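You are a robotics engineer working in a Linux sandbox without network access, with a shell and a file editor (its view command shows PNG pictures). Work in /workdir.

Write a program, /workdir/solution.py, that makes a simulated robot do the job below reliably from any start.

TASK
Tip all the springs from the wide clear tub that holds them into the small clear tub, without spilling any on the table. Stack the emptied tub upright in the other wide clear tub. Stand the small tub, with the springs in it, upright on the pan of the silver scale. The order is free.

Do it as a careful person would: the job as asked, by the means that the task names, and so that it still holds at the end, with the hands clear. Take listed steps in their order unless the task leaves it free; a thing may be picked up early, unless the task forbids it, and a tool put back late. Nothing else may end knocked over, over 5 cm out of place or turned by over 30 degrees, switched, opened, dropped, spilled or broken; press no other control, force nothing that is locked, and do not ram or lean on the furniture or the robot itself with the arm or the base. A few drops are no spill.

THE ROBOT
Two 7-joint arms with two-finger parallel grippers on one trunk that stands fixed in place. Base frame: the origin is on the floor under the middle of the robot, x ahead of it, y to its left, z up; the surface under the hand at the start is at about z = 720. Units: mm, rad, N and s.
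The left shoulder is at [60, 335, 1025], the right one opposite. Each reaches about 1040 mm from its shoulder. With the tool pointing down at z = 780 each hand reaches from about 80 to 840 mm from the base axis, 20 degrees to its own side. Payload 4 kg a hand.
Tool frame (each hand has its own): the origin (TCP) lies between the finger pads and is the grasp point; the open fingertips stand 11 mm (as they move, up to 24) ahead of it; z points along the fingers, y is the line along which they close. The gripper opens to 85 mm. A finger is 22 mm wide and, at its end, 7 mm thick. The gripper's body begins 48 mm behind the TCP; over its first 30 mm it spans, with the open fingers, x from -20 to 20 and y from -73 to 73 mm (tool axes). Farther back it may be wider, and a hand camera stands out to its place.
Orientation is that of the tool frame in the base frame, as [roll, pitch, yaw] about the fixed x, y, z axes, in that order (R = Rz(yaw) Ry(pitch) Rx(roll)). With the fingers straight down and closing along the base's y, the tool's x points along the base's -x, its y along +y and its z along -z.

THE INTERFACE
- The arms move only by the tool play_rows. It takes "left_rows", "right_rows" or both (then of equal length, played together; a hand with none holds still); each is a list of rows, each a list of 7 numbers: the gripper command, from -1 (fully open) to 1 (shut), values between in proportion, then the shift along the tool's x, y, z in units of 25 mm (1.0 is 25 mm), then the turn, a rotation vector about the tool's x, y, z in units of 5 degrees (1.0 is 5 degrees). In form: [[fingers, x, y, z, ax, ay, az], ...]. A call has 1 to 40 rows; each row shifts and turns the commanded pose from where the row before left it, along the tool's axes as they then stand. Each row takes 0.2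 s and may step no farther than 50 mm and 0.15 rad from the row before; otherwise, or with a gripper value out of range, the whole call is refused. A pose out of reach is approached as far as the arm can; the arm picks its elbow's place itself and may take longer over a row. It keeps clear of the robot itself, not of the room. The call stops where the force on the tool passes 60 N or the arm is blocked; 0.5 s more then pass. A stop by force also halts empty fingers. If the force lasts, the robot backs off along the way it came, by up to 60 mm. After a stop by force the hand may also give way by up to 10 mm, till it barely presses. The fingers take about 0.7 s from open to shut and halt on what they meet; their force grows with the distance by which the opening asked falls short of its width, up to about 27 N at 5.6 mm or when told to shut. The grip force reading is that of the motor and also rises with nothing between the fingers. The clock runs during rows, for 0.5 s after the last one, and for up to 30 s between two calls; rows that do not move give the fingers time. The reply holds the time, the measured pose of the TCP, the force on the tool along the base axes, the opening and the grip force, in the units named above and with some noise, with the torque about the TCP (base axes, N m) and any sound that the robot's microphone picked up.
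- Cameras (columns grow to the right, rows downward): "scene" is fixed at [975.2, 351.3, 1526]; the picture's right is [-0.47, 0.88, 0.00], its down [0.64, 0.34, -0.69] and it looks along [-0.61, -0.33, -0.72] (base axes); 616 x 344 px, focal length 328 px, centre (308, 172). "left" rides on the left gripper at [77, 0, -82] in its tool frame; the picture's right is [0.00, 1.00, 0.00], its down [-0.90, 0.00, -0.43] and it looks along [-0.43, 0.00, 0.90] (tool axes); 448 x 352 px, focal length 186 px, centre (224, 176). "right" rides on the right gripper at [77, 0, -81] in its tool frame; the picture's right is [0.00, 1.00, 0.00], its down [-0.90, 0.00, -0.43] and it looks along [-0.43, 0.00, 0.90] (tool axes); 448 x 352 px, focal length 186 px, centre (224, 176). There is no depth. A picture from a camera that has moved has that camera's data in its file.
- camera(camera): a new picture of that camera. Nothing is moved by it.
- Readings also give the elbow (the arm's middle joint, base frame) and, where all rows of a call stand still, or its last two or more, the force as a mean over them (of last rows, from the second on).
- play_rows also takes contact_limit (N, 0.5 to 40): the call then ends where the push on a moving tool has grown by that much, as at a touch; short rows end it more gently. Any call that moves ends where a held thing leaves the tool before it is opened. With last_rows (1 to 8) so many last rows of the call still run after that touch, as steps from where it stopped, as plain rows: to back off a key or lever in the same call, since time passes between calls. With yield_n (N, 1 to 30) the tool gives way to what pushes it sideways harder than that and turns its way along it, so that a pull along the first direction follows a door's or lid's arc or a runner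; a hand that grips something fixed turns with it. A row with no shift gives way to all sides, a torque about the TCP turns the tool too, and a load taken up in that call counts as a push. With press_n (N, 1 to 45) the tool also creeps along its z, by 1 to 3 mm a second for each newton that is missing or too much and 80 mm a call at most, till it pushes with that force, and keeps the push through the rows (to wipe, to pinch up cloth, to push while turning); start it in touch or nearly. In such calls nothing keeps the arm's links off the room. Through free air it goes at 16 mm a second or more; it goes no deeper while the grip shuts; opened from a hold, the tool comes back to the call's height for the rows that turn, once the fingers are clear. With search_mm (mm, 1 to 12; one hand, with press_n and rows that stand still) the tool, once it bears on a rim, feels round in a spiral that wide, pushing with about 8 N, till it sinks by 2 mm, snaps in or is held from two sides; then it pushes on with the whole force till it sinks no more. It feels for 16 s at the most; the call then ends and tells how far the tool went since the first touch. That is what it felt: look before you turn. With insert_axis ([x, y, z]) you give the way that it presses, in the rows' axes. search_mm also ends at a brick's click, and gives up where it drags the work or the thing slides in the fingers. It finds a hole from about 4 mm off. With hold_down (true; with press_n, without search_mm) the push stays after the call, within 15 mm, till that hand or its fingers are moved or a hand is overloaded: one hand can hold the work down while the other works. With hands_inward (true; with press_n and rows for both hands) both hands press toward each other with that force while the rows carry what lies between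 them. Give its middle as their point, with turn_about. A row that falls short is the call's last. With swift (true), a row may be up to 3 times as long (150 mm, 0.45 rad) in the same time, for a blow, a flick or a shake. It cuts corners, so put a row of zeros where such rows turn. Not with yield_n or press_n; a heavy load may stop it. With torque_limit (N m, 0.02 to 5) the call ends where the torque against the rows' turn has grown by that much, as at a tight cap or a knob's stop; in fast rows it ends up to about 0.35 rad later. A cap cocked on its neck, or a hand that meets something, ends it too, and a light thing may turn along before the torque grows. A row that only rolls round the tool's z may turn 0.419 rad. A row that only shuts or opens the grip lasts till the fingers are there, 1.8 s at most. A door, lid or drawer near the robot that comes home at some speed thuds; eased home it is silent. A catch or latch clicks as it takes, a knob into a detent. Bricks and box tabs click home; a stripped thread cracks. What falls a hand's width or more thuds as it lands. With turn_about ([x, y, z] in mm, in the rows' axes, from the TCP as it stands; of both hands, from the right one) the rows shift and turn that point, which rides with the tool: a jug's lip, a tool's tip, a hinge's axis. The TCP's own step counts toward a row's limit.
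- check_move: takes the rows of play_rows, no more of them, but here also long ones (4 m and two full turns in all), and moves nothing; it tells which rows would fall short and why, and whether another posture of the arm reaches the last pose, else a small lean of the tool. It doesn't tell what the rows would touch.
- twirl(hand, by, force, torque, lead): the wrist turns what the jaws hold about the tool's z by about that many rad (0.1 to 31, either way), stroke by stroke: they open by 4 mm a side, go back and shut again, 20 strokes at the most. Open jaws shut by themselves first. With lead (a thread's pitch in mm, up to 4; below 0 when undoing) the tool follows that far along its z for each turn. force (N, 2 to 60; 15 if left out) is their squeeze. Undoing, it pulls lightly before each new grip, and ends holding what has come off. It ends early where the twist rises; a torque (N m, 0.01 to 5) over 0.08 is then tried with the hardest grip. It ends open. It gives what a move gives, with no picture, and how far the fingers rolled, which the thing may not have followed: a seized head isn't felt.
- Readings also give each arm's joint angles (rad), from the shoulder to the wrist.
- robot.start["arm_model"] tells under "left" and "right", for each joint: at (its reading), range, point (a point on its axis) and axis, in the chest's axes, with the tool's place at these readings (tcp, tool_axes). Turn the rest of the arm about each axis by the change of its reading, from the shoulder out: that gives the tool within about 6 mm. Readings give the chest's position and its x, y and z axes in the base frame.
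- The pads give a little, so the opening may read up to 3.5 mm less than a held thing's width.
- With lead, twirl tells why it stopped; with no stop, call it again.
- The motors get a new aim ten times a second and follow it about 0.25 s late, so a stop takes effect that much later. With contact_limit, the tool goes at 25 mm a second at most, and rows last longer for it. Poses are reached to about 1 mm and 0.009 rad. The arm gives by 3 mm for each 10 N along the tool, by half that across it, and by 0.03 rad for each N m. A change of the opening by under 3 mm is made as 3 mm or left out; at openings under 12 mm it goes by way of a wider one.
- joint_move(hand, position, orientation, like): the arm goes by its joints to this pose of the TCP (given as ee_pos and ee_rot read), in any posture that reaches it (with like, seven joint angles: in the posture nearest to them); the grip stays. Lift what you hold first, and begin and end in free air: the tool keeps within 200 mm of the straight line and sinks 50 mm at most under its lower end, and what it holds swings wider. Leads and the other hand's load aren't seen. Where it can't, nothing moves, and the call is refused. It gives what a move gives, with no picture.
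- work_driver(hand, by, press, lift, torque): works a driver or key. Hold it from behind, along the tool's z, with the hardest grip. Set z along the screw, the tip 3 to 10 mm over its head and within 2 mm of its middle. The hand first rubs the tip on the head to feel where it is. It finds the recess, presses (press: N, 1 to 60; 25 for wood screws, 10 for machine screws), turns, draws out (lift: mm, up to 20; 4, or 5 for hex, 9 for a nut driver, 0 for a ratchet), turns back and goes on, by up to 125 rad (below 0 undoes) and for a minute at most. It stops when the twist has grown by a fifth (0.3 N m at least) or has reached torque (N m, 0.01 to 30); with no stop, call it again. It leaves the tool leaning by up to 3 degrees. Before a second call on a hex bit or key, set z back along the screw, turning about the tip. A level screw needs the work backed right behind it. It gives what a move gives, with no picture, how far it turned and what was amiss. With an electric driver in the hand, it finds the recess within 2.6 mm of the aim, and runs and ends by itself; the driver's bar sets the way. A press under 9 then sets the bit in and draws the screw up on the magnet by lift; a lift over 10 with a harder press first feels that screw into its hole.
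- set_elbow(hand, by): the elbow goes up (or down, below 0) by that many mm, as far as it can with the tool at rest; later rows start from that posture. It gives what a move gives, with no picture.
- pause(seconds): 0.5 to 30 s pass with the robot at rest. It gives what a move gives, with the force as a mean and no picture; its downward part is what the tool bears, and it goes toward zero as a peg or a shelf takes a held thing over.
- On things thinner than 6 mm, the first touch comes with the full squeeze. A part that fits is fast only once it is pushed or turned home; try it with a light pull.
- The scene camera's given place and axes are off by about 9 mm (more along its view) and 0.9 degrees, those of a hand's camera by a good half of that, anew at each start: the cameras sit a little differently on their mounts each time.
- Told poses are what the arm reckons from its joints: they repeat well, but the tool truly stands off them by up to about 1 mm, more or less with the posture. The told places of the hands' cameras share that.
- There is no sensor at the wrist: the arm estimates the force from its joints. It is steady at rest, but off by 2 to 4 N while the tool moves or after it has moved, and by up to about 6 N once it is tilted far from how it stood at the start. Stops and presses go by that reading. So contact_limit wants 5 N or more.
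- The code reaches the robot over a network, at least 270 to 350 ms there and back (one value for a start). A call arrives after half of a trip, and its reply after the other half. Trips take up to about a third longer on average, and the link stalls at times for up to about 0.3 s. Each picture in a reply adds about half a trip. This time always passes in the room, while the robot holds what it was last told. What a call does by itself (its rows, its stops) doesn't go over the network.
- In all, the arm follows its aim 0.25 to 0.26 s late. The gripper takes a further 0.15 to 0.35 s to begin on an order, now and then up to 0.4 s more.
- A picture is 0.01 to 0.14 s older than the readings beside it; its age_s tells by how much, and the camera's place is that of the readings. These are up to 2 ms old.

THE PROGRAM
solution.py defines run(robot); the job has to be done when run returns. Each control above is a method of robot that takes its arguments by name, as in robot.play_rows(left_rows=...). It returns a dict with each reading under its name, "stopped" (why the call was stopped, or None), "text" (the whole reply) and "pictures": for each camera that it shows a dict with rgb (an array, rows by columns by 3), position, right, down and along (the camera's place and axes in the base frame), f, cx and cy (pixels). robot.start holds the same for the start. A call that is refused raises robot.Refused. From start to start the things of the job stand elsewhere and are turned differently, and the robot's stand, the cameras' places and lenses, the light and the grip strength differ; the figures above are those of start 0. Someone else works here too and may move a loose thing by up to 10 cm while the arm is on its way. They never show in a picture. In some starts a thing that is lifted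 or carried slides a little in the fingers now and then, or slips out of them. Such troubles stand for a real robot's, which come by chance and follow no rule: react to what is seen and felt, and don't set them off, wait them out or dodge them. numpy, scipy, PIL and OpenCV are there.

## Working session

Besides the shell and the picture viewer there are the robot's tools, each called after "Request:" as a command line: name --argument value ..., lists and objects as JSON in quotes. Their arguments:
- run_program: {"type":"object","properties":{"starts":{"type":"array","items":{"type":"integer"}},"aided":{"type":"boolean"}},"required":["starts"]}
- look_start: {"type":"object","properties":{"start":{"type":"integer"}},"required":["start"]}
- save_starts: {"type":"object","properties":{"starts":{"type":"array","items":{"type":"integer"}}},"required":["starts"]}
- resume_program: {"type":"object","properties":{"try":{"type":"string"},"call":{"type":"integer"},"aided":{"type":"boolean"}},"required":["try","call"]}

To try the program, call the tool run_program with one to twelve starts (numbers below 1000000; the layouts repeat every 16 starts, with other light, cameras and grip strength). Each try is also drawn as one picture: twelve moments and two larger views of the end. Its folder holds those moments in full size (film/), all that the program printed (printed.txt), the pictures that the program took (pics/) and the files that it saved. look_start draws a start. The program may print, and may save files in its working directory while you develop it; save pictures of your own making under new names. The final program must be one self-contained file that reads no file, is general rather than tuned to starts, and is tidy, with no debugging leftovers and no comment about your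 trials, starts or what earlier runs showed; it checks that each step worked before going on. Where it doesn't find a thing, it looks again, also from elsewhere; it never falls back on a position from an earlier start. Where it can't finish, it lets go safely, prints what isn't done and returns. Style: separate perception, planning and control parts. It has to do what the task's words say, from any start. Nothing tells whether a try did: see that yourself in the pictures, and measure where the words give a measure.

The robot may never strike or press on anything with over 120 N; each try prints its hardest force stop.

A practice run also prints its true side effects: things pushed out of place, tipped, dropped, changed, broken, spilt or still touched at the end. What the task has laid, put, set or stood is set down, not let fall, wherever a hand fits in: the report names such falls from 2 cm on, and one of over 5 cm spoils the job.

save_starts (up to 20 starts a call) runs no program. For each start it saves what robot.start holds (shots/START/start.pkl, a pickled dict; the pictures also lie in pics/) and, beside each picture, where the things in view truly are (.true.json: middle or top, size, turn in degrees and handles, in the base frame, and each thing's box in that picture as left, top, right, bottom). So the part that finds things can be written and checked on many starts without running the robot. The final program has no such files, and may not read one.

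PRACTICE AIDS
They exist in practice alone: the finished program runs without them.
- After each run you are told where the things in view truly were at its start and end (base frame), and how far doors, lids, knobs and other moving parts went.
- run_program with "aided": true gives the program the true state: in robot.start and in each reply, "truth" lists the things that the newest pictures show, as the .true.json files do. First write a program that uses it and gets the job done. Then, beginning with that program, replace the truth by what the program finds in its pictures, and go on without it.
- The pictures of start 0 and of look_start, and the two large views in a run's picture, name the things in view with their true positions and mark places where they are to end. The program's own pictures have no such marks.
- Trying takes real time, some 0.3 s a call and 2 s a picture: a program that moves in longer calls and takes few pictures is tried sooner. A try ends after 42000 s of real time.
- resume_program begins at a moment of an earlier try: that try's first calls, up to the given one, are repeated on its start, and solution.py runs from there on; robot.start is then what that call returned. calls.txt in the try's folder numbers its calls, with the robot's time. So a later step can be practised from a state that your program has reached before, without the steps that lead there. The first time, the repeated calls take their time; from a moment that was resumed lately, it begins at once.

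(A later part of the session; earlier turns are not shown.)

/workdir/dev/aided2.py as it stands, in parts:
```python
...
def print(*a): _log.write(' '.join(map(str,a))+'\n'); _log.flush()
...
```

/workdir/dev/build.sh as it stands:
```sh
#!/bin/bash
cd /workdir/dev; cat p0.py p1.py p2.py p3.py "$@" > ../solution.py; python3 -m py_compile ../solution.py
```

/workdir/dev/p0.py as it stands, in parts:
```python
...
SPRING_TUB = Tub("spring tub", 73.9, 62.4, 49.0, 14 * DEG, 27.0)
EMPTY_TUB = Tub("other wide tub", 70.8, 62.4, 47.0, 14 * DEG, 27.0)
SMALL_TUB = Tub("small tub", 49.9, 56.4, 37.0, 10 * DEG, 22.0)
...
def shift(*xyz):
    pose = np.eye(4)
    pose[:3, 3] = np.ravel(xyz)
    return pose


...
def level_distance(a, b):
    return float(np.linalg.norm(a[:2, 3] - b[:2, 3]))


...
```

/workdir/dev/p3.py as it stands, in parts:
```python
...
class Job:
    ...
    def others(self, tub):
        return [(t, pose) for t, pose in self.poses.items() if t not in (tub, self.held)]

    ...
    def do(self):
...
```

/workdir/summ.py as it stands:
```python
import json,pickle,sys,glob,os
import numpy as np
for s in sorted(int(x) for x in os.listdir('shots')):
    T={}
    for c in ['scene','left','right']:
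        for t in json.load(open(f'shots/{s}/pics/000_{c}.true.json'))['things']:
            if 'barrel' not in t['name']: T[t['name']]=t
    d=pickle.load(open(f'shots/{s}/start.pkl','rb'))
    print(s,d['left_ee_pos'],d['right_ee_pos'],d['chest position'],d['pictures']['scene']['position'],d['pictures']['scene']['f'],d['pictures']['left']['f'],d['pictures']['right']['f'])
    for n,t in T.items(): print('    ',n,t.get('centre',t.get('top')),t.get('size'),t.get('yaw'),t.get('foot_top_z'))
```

Request:
run_program --starts '[120,121,122,123,124,125,126,127]' --aided true

```text
start 120: the program ran to its end; ended at 311 s after 157 calls; force stops 0; side effects: spare plunger was pushed out of place; picture: runs/017_start120/film.png
truly, at the start (base frame, mm): clear spring tub middle [375.0, 130.0, 751.0], turned -81.0 degrees; small packing tub middle [480.0, -188.0, 748.0], turned 180.0 degrees; empty clear tub middle [663.0, -225.0, 751.0], turned 88.0 degrees; small scale pan top [790.0, -48.0, 738.0], turned 180.0 degrees; cord lock barrel middle [501.0, 97.0, 725.0], turned 165.0 degrees; cord lock barrel middle [544.0, 139.0, 725.0], turned -124.0 degrees; cord lock barrel middle [563.0, 154.0, 725.0], turned -46.0 degrees; cord lock barrel middle [583.0, 153.0, 725.0], turned 14.0 degrees; cord lock barrel middle [532.0, 226.0, 725.0], turned 17.0 degrees; cord lock barrel middle [565.0, 193.0, 725.0], turned -26.0 degrees; cord lock barrel middle [602.0, 226.0, 750.0], turned 127.0 degrees; cord lock barrel middle [574.0, 225.0, 735.0], turned 101.0 degrees; cord lock barrel middle [575.0, 186.0, 725.0], turned -37.0 degrees; cord lock barrel middle [390.0, -30.0, 725.0], turned 180.0 degrees; cord lock barrel middle [595.0, 187.0,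 731.0], turned 115.0 degrees; cord lock barrel middle [565.0, 216.0, 725.0], turned 51.0 degrees
truly, at the end (base frame, mm): clear spring tub middle [665.0, -225.0, 775.0], turned 155.0 degrees; small packing tub middle [787.0, -50.0, 766.0], turned -171.0 degrees; empty clear tub middle [665.0, -225.0, 751.0], turned 88.0 degrees; small scale pan top [790.0, -48.0, 738.0], turned 180.0 degrees; small scale middle [790.0, -30.0, 729.0], turned 180.0 degrees; small scale tare button middle [735.0, 56.0, 739.0], slid to -0.0 (shut 0.0, open 2.0); cord lock plunger middle [648.0, -50.0, 723.0], turned 151.0 degrees; cord lock plunger middle [644.0, -16.0, 723.0], turned -133.0 degrees; cord lock plunger middle [602.0, -22.0, 723.0], turned 2.0 degrees; cord lock plunger middle [601.0, 11.0, 723.0], turned -67.0 degrees; cord lock plunger middle [588.0, -8.0, 723.0], turned 8.0 degrees; cord lock plunger middle [553.0, -50.0, 723.0], turned 111.0 degrees; cord lock plunger middle [569.0, 10.0, 723.0], turned -127.0 degrees; cord lock plunger middle [675.0, 111.0, 724.0], turned -144.0 degrees; cord lock barrel middle [699.0, 188.0, 735.0], turned 15.0 degrees; cord lock barrel middle [683.0, 186.0, 725.0], turned -163.0 degrees
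truly, parts that move: small scale tare button slides from 0 (shut) to 2 (open) mm: -0 at the start, -0 to -0 on the way, -0 at the end; cord lock button slides from 0 (shut) to 5 (open) mm: -0 at the start, -0 to -0 on the way, -0 at the end
DROP lower_into_other_tub 0.4 [ 540. -139.  802.]
Setback: dropped
DROP weigh 0.61 [617. -63. 761.]
Setback: dropped
Done.

start 121: the program ran to its end; ended at 324 s after 156 calls; force stops 0; side effects: none; picture: runs/017_start121/film.png
truly, at the start (base frame, mm): clear spring tub middle [321.0, 83.0, 751.0], turned -79.0 degrees; small packing tub middle [430.0, -188.0, 748.0], turned 180.0 degrees; empty clear tub middle [636.0, -248.0, 751.0], turned 164.0 degrees; small scale pan top [740.0, -48.0, 738.0], turned 180.0 degrees; finished cord lock middle [388.0, -335.0, 729.0], turned 108.0 degrees; finished cord lock middle [388.0, -375.0, 729.0], turned 77.0 degrees; finished cord lock middle [510.0, -425.0, 725.0], turned -70.0 degrees; finished cord lock middle [565.0, -400.0, 725.0], turned 25.0 degrees; green parts tray middle [345.0, -355.0, 737.0], turned -178.0 degrees; finished cord lock middle [345.0, -335.0, 729.0], turned 62.0 degrees; finished cord lock middle [345.0, -375.0, 729.0], turned 107.0 degrees; finished cord lock middle [301.0, -335.0, 729.0], turned -113.0 degrees; finished cord lock middle [622.0, -435.0, 725.0], turned 70.0 degrees; finished cord lock middle [301.0, -375.0, 729.0], turned -107.0 degrees; finished cord lock middle [660.0, -405.0, 725.0], turned -20.0 degrees; red parts tray middle [340.0, -490.0, 737.0], turned 177.0 degrees
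truly, at the end (base frame, mm): clear spring tub middle [638.0, -249.0, 777.0], turned 111.0 degrees; small packing tub middle [737.0, -49.0, 766.0], turned -177.0 degrees; empty clear tub middle [638.0, -249.0, 751.0], turned 162.0 degrees; small scale pan top [740.0, -48.0, 738.0], turned 180.0 degrees; small scale middle [740.0, -30.0, 729.0], turned 180.0 degrees; cord lock plunger middle [594.0, -65.0, 723.0], turned 155.0 degrees; small scale tare button middle [685.0, 56.0, 739.0], slid to -0.0 (shut 0.0, open 2.0); cord lock plunger middle [594.0, -16.0, 723.0], turned -133.0 degrees; cord lock plunger middle [548.0, -63.0, 723.0], turned -136.0 degrees; cord lock plunger middle [553.0, -25.0, 723.0], turned -8.0 degrees; cord lock plunger middle [551.0, 11.0, 723.0], turned -67.0 degrees; cord lock plunger middle [538.0, -8.0, 723.0], turned 8.0 degrees; cord lock plunger middle [503.0, -50.0, 723.0], turned 111.0 degrees; cord lock plunger middle [519.0, 10.0, 723.0], turned -127.0 degrees; cord lock barrel middle [533.0, 153.0, 725.0], turned 14.0 degrees; cord lock barrel middle [413.0, -98.0, 725.0], turned -85.0 degrees
truly, parts that move: small scale tare button slides from 0 (shut) to 2 (open) mm: -0 at the start, -0 to -0 on the way, -0 at the end; cord lock button slides from 0 (shut) to 5 (open) mm: -0 at the start, -0 to -0 on the way, -0 at the end
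DROP lower_into_other_tub 0.65 [ 556. -191.  803.]
Setback: dropped
DROP weigh 0.84 [681. -64. 761.]
Setback: dropped
Done.

start 122: the program ran to its end; ended at 304 s after 156 calls; force stops 0; side effects: spare plunger was pushed out of place; picture: runs/017_start122/film.png
truly, at the start (base frame, mm): clear spring tub middle [272.0, 189.0, 751.0], turned 4.0 degrees; small packing tub middle [380.0, -138.0, 748.0], turned 180.0 degrees; empty clear tub middle [577.0, -224.0, 751.0], turned -67.0 degrees; small scale pan top [690.0, 2.0, 738.0], turned 180.0 degrees; cord lock barrel middle [401.0, 147.0, 725.0], turned 165.0 degrees; cord lock barrel middle [444.0, 189.0, 725.0], turned -124.0 degrees; cord lock barrel middle [463.0, 204.0, 725.0], turned -46.0 degrees; cord lock barrel middle [483.0, 203.0, 725.0], turned 14.0 degrees; cord lock barrel middle [363.0, -48.0, 725.0], turned -85.0 degrees; small scale tare button middle [635.0, 106.0, 739.0], slid to -0.0 (shut 0.0, open 2.0); cord lock barrel middle [495.0, 237.0, 731.0], turned 115.0 degrees; cord lock barrel middle [502.0, 276.0, 750.0], turned 127.0 degrees; cord lock barrel middle [475.0, 236.0, 725.0], turned -37.0 degrees; cord lock barrel middle [521.0, 279.0, 752.0], turned -160.0 degrees; cord lock barrel middle [514.0, 254.0, 737.0], turned -25.0 degrees; cord lock barrel middle [465.0, 243.0, 725.0], turned -26.0 degrees
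truly, at the end (base frame, mm): clear spring tub middle [580.0, -227.0, 774.0], turned -45.0 degrees; small packing tub middle [690.0, 0.0, 766.0], turned -158.0 degrees; empty clear tub middle [580.0, -227.0, 751.0], turned -67.0 degrees; small scale pan top [690.0, 2.0, 738.0], turned 180.0 degrees; small scale middle [690.0, 20.0, 729.0], turned 180.0 degrees; small scale tare button middle [635.0, 106.0, 739.0], slid to -0.0 (shut 0.0, open 2.0); cord lock plunger middle [544.0, 34.0, 723.0], turned -133.0 degrees; cord lock plunger middle [498.0, -13.0, 723.0], turned -136.0 degrees; cord lock plunger middle [503.0, 25.0, 723.0], turned -8.0 degrees; cord lock plunger middle [501.0, 61.0, 723.0], turned -67.0 degrees; cord lock plunger middle [488.0, 42.0, 723.0], turned 8.0 degrees; cord lock plunger middle [453.0, 0.0, 723.0], turned 111.0 degrees; cord lock plunger middle [469.0, 60.0, 723.0], turned -127.0 degrees; cord lock barrel middle [599.0, 238.0, 735.0], turned 15.0 degrees; cord lock barrel middle [583.0, 236.0, 725.0], turned -163.0 degrees; cord lock barrel middle [363.0, -48.0, 725.0], turned -85.0 degrees
truly, parts that move: small scale tare button slides from 0 (shut) to 2 (open) mm: -0 at the start, -0 to -0 on the way, -0 at the end; cord lock button slides from 0 (shut) to 5 (open) mm: -0 at the start, -0 to -0 on the way, -0 at the end
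DROP lower_into_other_tub 0.8 [ 540. -192.  801.]
Setback: dropped
DROP weigh 0.67 [562. -57. 761.]
Setback: dropped
Done.

start 123: the program ran to its end; ended at 308 s after 157 calls; force stops 0; side effects: none; picture: runs/017_start123/film.png
truly, at the start (base frame, mm): clear spring tub middle [334.0, 229.0, 751.0], turned -179.0 degrees; small packing tub middle [430.0, -138.0, 748.0], turned 180.0 degrees; empty clear tub middle [679.0, -220.0, 751.0], turned -91.0 degrees; small scale pan top [740.0, 2.0, 738.0], turned 180.0 degrees; cord lock barrel middle [451.0, 147.0, 725.0], turned 165.0 degrees; cord lock barrel middle [494.0, 189.0, 725.0], turned -124.0 degrees; cord lock barrel middle [513.0, 204.0, 725.0], turned -46.0 degrees; cord lock barrel middle [340.0, 20.0, 725.0], turned 180.0 degrees; cord lock barrel middle [533.0, 203.0, 725.0], turned 14.0 degrees; finished cord lock middle [388.0, -285.0, 729.0], turned 108.0 degrees; cord lock barrel middle [413.0, -48.0, 725.0], turned -85.0 degrees; finished cord lock middle [345.0, -285.0, 729.0], turned 62.0 degrees; cord lock barrel middle [545.0, 237.0, 731.0], turned 115.0 degrees; cord lock barrel middle [525.0, 236.0, 725.0], turned -37.0 degrees; green parts tray middle [345.0, -305.0, 737.0], turned -178.0 degrees; cord lock barrel middle [380.0, -56.0, 725.0], turned -5.0 degrees
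truly, at the end (base frame, mm): clear spring tub middle [690.0, -227.0, 775.0], turned 25.0 degrees; small packing tub middle [737.0, 4.0, 766.0], turned -176.0 degrees; empty clear tub middle [691.0, -227.0, 751.0], turned -88.0 degrees; small scale pan top [740.0, 2.0, 738.0], turned 180.0 degrees; small scale middle [740.0, 20.0, 729.0], turned 180.0 degrees; cord lock plunger middle [594.0, -15.0, 723.0], turned 155.0 degrees; small scale tare button middle [685.0, 106.0, 739.0], slid to -0.0 (shut 0.0, open 2.0); cord lock plunger middle [594.0, 34.0, 723.0], turned -133.0 degrees; cord lock plunger middle [548.0, -13.0, 723.0], turned -136.0 degrees; cord lock plunger middle [553.0, 25.0, 723.0], turned -8.0 degrees; cord lock plunger middle [551.0, 61.0, 723.0], turned -67.0 degrees; cord lock plunger middle [538.0, 42.0, 723.0], turned 8.0 degrees; cord lock plunger middle [503.0, 0.0, 723.0], turned 111.0 degrees; cord lock plunger middle [519.0, 60.0, 723.0], turned -127.0 degrees; cord lock barrel middle [649.0, 238.0, 735.0], turned 15.0 degrees; cord lock barrel middle [633.0, 236.0, 725.0], turned -163.0 degrees
truly, parts that move: small scale tare button slides from 0 (shut) to 2 (open) mm: -0 at the start, -0 to -0 on the way, -0 at the end; cord lock button slides from 0 (shut) to 5 (open) mm: -0 at the start, -0 to -0 on the way, -0 at the end
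DROP lower_into_other_tub 0.65 [ 578. -153.  801.]
Setback: dropped
DROP weigh 0.85 [684. -23. 763.]
Setback: dropped
Done.

start 124: the program ran to its end; ended at 319 s after 156 calls; force stops 0; side effects: spare plunger was pushed out of place; picture: runs/017_start124/film.png
truly, at the start (base frame, mm): clear spring tub middle [300.0, 230.0, 751.0], turned -96.0 degrees; small packing tub middle [430.0, -87.0, 748.0], turned -180.0 degrees; empty clear tub middle [618.0, -169.0, 751.0], turned 171.0 degrees; small scale pan top [740.0, 52.0, 738.0], turned -180.0 degrees; cord lock barrel middle [451.0, 197.0, 725.0], turned 165.0 degrees; cord lock barrel middle [494.0, 239.0, 725.0], turned -123.0 degrees; cord lock barrel middle [513.0, 254.0, 725.0], turned -46.0 degrees; cord lock barrel middle [533.0, 253.0, 725.0], turned 14.0 degrees; cord lock barrel middle [552.0, 326.0, 750.0], turned 127.0 degrees; finished cord lock middle [388.0, -235.0, 729.0], turned 108.0 degrees; cord lock barrel middle [340.0, 70.0, 725.0], turned -180.0 degrees; cord lock barrel middle [515.0, 294.0, 725.0], turned -26.0 degrees; cord lock barrel middle [545.0, 287.0, 731.0], turned 115.0 degrees; cord lock barrel middle [525.0, 286.0, 725.0], turned -37.0 degrees; cord lock barrel middle [524.0, 325.0, 735.0], turned 101.0 degrees; finished cord lock middle [388.0, -275.0, 729.0], turned 77.0 degrees
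truly, at the end (base frame, mm): clear spring tub middle [619.0, -169.0, 778.0], turned -109.0 degrees; small packing tub middle [738.0, 53.0, 766.0], turned 172.0 degrees; empty clear tub middle [619.0, -169.0, 751.0], turned 171.0 degrees; small scale pan top [740.0, 52.0, 738.0], turned -180.0 degrees; small scale middle [740.0, 70.0, 729.0], turned -180.0 degrees; cord lock plunger middle [594.0, 35.0, 723.0], turned 155.0 degrees; small scale tare button middle [685.0, 156.0, 739.0], slid to -0.0 (shut 0.0, open 2.0); cord lock plunger middle [594.0, 84.0, 723.0], turned -132.0 degrees; cord lock plunger middle [577.0, 78.0, 724.0], turned -2.0 degrees; cord lock plunger middle [553.0, 77.0, 723.0], turned -5.0 degrees; cord lock plunger middle [551.0, 111.0, 723.0], turned -67.0 degrees; cord lock plunger middle [538.0, 92.0, 723.0], turned 8.0 degrees; cord lock plunger middle [519.0, 110.0, 723.0], turned -127.0 degrees; cord lock barrel middle [649.0, 288.0, 735.0], turned 15.0 degrees; cord lock barrel middle [633.0, 286.0, 725.0], turned -163.0 degrees; cord lock plunger middle [431.0, 115.0, 724.0], turned -103.0 degrees
truly, parts that move: small scale tare button slides from 0 (shut) to 2 (open) mm: -0 at the start, -0 to -0 on the way, -0 at the end; cord lock button slides from 0 (shut) to 5 (open) mm: -0 at the start, -0 to -0 on the way, -0 at the end
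DROP lower_into_other_tub 0.45 [492. -63. 803.]
Setback: dropped
DROP weigh 0.72 [628.   3. 760.]
Setback: dropped
Done.

start 125: the program ran to its end; ended at 314 s after 156 calls; force stops 0; side effects: none; picture: runs/017_start125/film.png
truly, at the start (base frame, mm): clear spring tub middle [255.0, 147.0, 751.0], turned -18.0 degrees; small packing tub middle [380.0, -187.0, 748.0], turned -180.0 degrees; empty clear tub middle [551.0, -266.0, 751.0], turned 1.0 degrees; small scale pan top [690.0, -48.0, 738.0], turned 180.0 degrees; cord lock barrel middle [401.0, 97.0, 725.0], turned 165.0 degrees; cord lock barrel middle [444.0, 139.0, 725.0], turned -123.0 degrees; cord lock barrel middle [463.0, 154.0, 725.0], turned -46.0 degrees; cord lock barrel middle [483.0, 153.0, 725.0], turned 14.0 degrees; cord lock barrel middle [502.0, 226.0, 750.0], turned 127.0 degrees; cord lock barrel middle [495.0, 187.0, 731.0], turned 115.0 degrees; cord lock barrel middle [521.0, 229.0, 752.0], turned -160.0 degrees; cord lock barrel middle [514.0, 204.0, 737.0], turned -25.0 degrees; cord lock barrel middle [475.0, 186.0, 725.0], turned -37.0 degrees; cord lock barrel middle [541.0, 221.0, 748.0], turned -30.0 degrees; cord lock barrel middle [465.0, 194.0, 725.0], turned -26.0 degrees; cord lock barrel middle [500.0, 219.0, 735.0], turned 124.0 degrees
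truly, at the end (base frame, mm): clear spring tub middle [552.0, -266.0, 775.0], turned -133.0 degrees; small packing tub middle [689.0, -48.0, 766.0], turned 179.0 degrees; empty clear tub middle [553.0, -266.0, 751.0], turned 2.0 degrees; small scale pan top [690.0, -48.0, 738.0], turned 180.0 degrees; small scale middle [690.0, -30.0, 729.0], turned 180.0 degrees; cord lock plunger middle [544.0, -65.0, 723.0], turned 155.0 degrees; small scale tare button middle [635.0, 56.0, 739.0], slid to -0.0 (shut 0.0, open 2.0); cord lock plunger middle [544.0, -16.0, 723.0], turned -132.0 degrees; cord lock plunger middle [498.0, -63.0, 723.0], turned -136.0 degrees; cord lock plunger middle [503.0, -24.0, 723.0], turned -8.0 degrees; cord lock plunger middle [501.0, 11.0, 723.0], turned -67.0 degrees; cord lock plunger middle [488.0, -8.0, 723.0], turned 8.0 degrees; cord lock plunger middle [453.0, -50.0, 723.0], turned 111.0 degrees; cord lock plunger middle [469.0, 10.0, 723.0], turned -127.0 degrees; cord lock barrel middle [599.0, 188.0, 735.0], turned 15.0 degrees; cord lock barrel middle [583.0, 186.0, 725.0], turned -163.0 degrees
truly, parts that move: small scale tare button slides from 0 (shut) to 2 (open) mm: -0 at the start, -0 to -0 on the way, -0 at the end; cord lock button slides from 0 (shut) to 5 (open) mm: -0 at the start, -0 to -0 on the way, -0 at the end
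DROP lower_into_other_tub 0.7 [ 491. -213.  801.]
Setback: dropped
DROP weigh 0.81 [617. -71. 760.]
Setback: dropped
Done.

start 126: the program ran to its end; ended at 307 s after 156 calls; force stops 0; side effects: none; picture: runs/017_start126/film.png
truly, at the start (base frame, mm): clear spring tub middle [320.0, 218.0, 751.0], turned -28.0 degrees; small packing tub middle [430.0, -137.0, 748.0], turned -180.0 degrees; empty clear tub middle [654.0, -200.0, 751.0], turned -157.0 degrees; small scale pan top [740.0, 2.0, 738.0], turned 180.0 degrees; finished cord lock middle [388.0, -285.0, 729.0], turned 108.0 degrees; finished cord lock middle [345.0, -285.0, 729.0], turned 62.0 degrees; green parts tray middle [345.0, -305.0, 737.0], turned -178.0 degrees; finished cord lock middle [388.0, -325.0, 729.0], turned 77.0 degrees; finished cord lock middle [302.0, -285.0, 729.0], turned -113.0 degrees; finished cord lock middle [345.0, -325.0, 729.0], turned 107.0 degrees; cord lock barrel middle [380.0, -56.0, 725.0], turned -5.0 degrees; cord lock barrel middle [413.0, -48.0, 725.0], turned -85.0 degrees; cord lock barrel middle [347.0, -60.0, 725.0], turned -145.0 degrees; finished cord lock middle [302.0, -325.0, 729.0], turned -107.0 degrees; cord lock barrel middle [451.0, 147.0, 725.0], turned 165.0 degrees; cord lock barrel middle [339.0, -26.0, 725.0], turned 93.0 degrees
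truly, at the end (base frame, mm): clear spring tub middle [658.0, -200.0, 775.0], turned 139.0 degrees; small packing tub middle [735.0, 2.0, 766.0], turned 176.0 degrees; empty clear tub middle [658.0, -200.0, 751.0], turned -154.0 degrees; small scale pan top [740.0, 2.0, 738.0], turned -180.0 degrees; small scale middle [740.0, 20.0, 729.0], turned -180.0 degrees; cord lock plunger middle [594.0, -15.0, 723.0], turned 155.0 degrees; small scale tare button middle [685.0, 106.0, 739.0], slid to -0.0 (shut 0.0, open 2.0); cord lock plunger middle [594.0, 34.0, 723.0], turned -132.0 degrees; cord lock plunger middle [548.0, -13.0, 723.0], turned -136.0 degrees; cord lock plunger middle [553.0, 26.0, 723.0], turned -8.0 degrees; cord lock plunger middle [551.0, 61.0, 723.0], turned -67.0 degrees; cord lock plunger middle [538.0, 42.0, 723.0], turned 8.0 degrees; cord lock plunger middle [503.0, 0.0, 723.0], turned 111.0 degrees; cord lock plunger middle [519.0, 60.0, 723.0], turned -127.0 degrees; cord lock barrel middle [649.0, 238.0, 735.0], turned 15.0 degrees; cord lock barrel middle [413.0, -48.0, 725.0], turned -85.0 degrees
truly, parts that move: small scale tare button slides from 0 (shut) to 2 (open) mm: -0 at the start, -0 to -0 on the way, -0 at the end; cord lock button slides from 0 (shut) to 5 (open) mm: -0 at the start, -0 to -0 on the way, -0 at the end
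DROP lower_into_other_tub 0.75 [ 588. -156.  801.]
Setback: dropped
DROP weigh 0.82 [664. -30. 761.]
Setback: dropped
Done.

start 127: the program ran to its end; ended at 318 s after 156 calls; force stops 0; side effects: spare plunger was pushed out of place; picture: runs/017_start127/film.png
truly, at the start (base frame, mm): clear spring tub middle [322.0, 160.0, 751.0], turned -84.0 degrees; small packing tub middle [430.0, -137.0, 748.0], turned -180.0 degrees; empty clear tub middle [568.0, -141.0, 751.0], turned 94.0 degrees; small scale pan top [740.0, 2.0, 738.0], turned -180.0 degrees; cord lock barrel middle [451.0, 147.0, 725.0], turned 165.0 degrees; cord lock barrel middle [494.0, 189.0, 725.0], turned -123.0 degrees; cord lock barrel middle [513.0, 204.0, 725.0], turned -46.0 degrees; cord lock barrel middle [533.0, 203.0, 725.0], turned 14.0 degrees; cord lock barrel middle [552.0, 276.0, 750.0], turned 127.0 degrees; cord lock barrel middle [515.0, 244.0, 725.0], turned -26.0 degrees; cord lock barrel middle [545.0, 237.0, 731.0], turned 115.0 degrees; cord lock barrel middle [525.0, 236.0, 725.0], turned -37.0 degrees; cord lock barrel middle [524.0, 275.0, 735.0], turned 101.0 degrees; cord lock barrel middle [571.0, 279.0, 752.0], turned -160.0 degrees; cord lock barrel middle [482.0, 276.0, 725.0], turned 17.0 degrees; cord lock barrel middle [515.0, 266.0, 725.0], turned 51.0 degrees
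truly, at the end (base frame, mm): clear spring tub middle [571.0, -141.0, 775.0], turned 160.0 degrees; small packing tub middle [737.0, 1.0, 766.0], turned 172.0 degrees; empty clear tub middle [571.0, -141.0, 751.0], turned 92.0 degrees; small scale pan top [740.0, 2.0, 738.0], turned 180.0 degrees; small scale middle [740.0, 20.0, 729.0], turned 180.0 degrees; small scale tare button middle [685.0, 106.0, 739.0], slid to -0.0 (shut 0.0, open 2.0); cord lock plunger middle [597.0, 38.0, 723.0], turned -132.0 degrees; cord lock plunger middle [546.0, -15.0, 723.0], turned -131.0 degrees; cord lock plunger middle [553.0, 74.0, 724.0], turned 86.0 degrees; cord lock plunger middle [541.0, 62.0, 724.0], turned 34.0 degrees; cord lock plunger middle [503.0, 0.0, 723.0], turned 111.0 degrees; cord lock plunger middle [519.0, 60.0, 723.0], turned -127.0 degrees; cord lock barrel middle [649.0, 238.0, 735.0], turned 15.0 degrees; cord lock barrel middle [633.0, 236.0, 725.0], turned -163.0 degrees; cord lock barrel middle [657.0, 248.0, 730.0], turned 34.0 degrees; cord lock barrel middle [640.0, 256.0, 735.0], turned 144.0 degrees
truly, parts that move: small scale tare button slides from 0 (shut) to 2 (open) mm: -0 at the start, -0 to -0 on the way, -0 at the end; cord lock button slides from 0 (shut) to 5 (open) mm: -0 at the start, -0 to -0 on the way, -0 at the end
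DROP lower_into_other_tub 0.4 [473. -81. 801.]
Setback: dropped
DROP weigh 0.74 [579.  24. 764.]
Setback: dropped
Done.
```

```bash
cd /workdir/dev && python3 summ.py ../runs/017* | cut -c1-150; grep -n "empty c\[5[0-6]" ../runs/016_start117/log.txt | head -1; n=$(grep -n "empty c\[5[0-6]" ../runs/016_start117/log.txt | head -1 | cut -d: -f1); sed -n "$((n-7)),$((n+2))p" ../runs/016_start117/log.txt | cut -c1-200; grep -h -A1 "SNAP 2[78] survey" ../runs/017*/log.txt | grep "SNAP 28"
```

```text
017_start120; nudge small 0 other 2; spr depth 27 swing 4; sma depth 21 swing 2; pours 17; end z 775 tilt 1; stops stack.set_down; unreach 0; DROP low
017_start121; nudge small 0 other 2; spr depth 21 swing 3; sma depth 21 swing 0; pours 17; end z 777 tilt 0; stops ; unreach 0; DROP lower_into_other_
017_start122; nudge small 0 other 4; spr depth 26 swing 3; sma depth 21 swing 0; pours 17; end z 774 tilt 0; stops ; unreach 0; DROP lower_into_other_
017_start123; nudge small 0 other 14; spr depth 26 swing 5; sma depth 22 swing 1; pours 17; end z 775 tilt 1; stops stack.set_down; unreach 0; DROP lo
017_start124; nudge small 0 other 1; spr depth 24 swing 3; sma depth 19 swing 3; pours 17; end z 778 tilt 0; stops stack.set_down; unreach 0; DROP low
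017_start125; nudge small 0 other 2; spr depth 25 swing 4; sma depth 18 swing 1; pours 17; end z 775 tilt 1; stops stack.set_down; unreach 0; DROP low
017_start126; nudge small 0 other 4; spr depth 20 swing 3; sma depth 21 swing 3; pours 17; end z 775 tilt 1; stops stack.set_down; unreach 0; DROP low
017_start127; nudge small 0 other 3; spr depth 25 swing 3; sma depth 20 swing 3; pours 17; end z 775 tilt 0; stops ; unreach 0; DROP lower_into_other_
185:137 SNAP 48 stack.press_level clear s[493, -126, 778]/49 small p[430, -188, 748]/0 empty c[510, -301, 751]/0
131 survey t 282.3 [379.5, 100.5, 977.1] F [0.3, -1.1, 1.1] o 84.8 q [0.5, 0.7, -0.8, 1.3, 0.5, 1.4, 1.0]
132 SNAP 47 survey clear s[493, -126, 778]/49 small p[430, -188, 748]/0 empty c[578, -298, 751]/0
   belief oth[578, -298, 783]/0 spr[575, -307, 770]/0 sma[431, -188, 776]/0
133 stack.press_level t 290.6 [579.6, -298.4, 910.3] F [-0.2, -0.8, 0.0] o 84.8 q [-0.4, 0.8, -0.9, 1.4, 0.6, 1.2, 1.7]
134 stack.press_level t 292.6 [579.4, -298.0, 910.6] F [-0.3, -0.8, 0.0] o 0.0 q [-0.4, 0.8, -0.8, 1.4, 0.6, 1.2, 1.7]
135 stack.press_level t 299.1 [580.6, -297.9, 804.0] F [0.1, -2.3, 1.4] o 0.0 q [-0.4, 0.9, -0.7, 1.5, 0.7, 1.0, 1.7] stopped in row 28 (right hand): the force on the tool changed by as much as was as
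136 stack.press_level t 301.8 [577.1, -298.9, 908.4] F [0.4, -2.2, 0.2] o 0.0 q [-0.4, 0.8, -0.8, 1.4, 0.6, 1.2, 1.7]
137 SNAP 48 stack.press_level clear s[493, -126, 778]/49 small p[430, -188, 748]/0 empty c[510, -301, 751]/0
   belief oth[510, -301, 783]/0 sma[431, -188, 776]/0
138 survey t 304.2 [577.1, -298.5, 979.6] F [0.5, -0.1, -1.1] o 0.0 q [-0.4, 0.7, -0.9, 1.3, 0.5, 1.4, 1.8]
76 SNAP 28 survey clear s[550, -125, 776]/42 small p[480, -188, 748]/0 empty c[663, -225, 751]/0
75 SNAP 28 survey clear s[573, -155, 778]/50 small p[430, -188, 748]/0 empty c[636, -249, 751]/0
75 SNAP 28 survey clear s[569, -218, 795]/34 small p[380, -138, 748]/0 empty c[579, -226, 751]/0
76 SNAP 28 survey clear s[550, -129, 751]/0 small p[430, -138, 748]/0 empty c[690, -228, 751]/0
75 SNAP 28 survey clear s[527, 4, 751]/0 small p[430, -88, 748]/0 empty c[618, -169, 751]/0
75 SNAP 28 survey clear s[554, -146, 776]/44 small p[380, -187, 748]/0 empty c[552, -266, 751]/0
75 SNAP 28 survey clear s[560, -146, 779]/53 small p[430, -137, 748]/0 empty c[656, -200, 751]/0
75 SNAP 28 survey clear s[469, -53, 776]/43 small p[430, -138, 748]/0 empty c[570, -142, 751]/0
```

```bash
cd /workdir/dev && cat > e6.py <<'EOF'


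def experiment(job):
    import os
    rng = np.random.default_rng(int.from_bytes(os.urandom(4), 'little'))
    done = set()
    def wrong(key, tub):
        if key in done: return
        done.add(key)
        for _ in range(99):
            a, r = rng.uniform(0, 6.28), rng.uniform(20, 100)
            d = shift(r * np.cos(a), r * np.sin(a), 0)
            p = d @ (job.pan if tub is None else job.poses[tub])
            if all(level_distance(p, q) > o.radius + (tub.radius if tub else 90) + 5 for o, q in job.others(tub)): break
        print('WRONG', key, np.round(d[:2, 3]))
        if tub is None: job.pan = p
        else: job.poses[tub] = p
    pick, lower = job.pick, job.lower_into_other_tub
    def pick2(tub):
        wrong('before ' + tub.name, tub); pick(tub); wrong('after ' + tub.name, SMALL_TUB if tub is SPRING_TUB else None)
    def lower2():
        wrong('other', EMPTY_TUB); lower()
    job.pick, job.lower_into_other_tub = pick2, lower2
    job.do()
EOF
./build.sh rec.py e6.py
```

```text
(no output)
```

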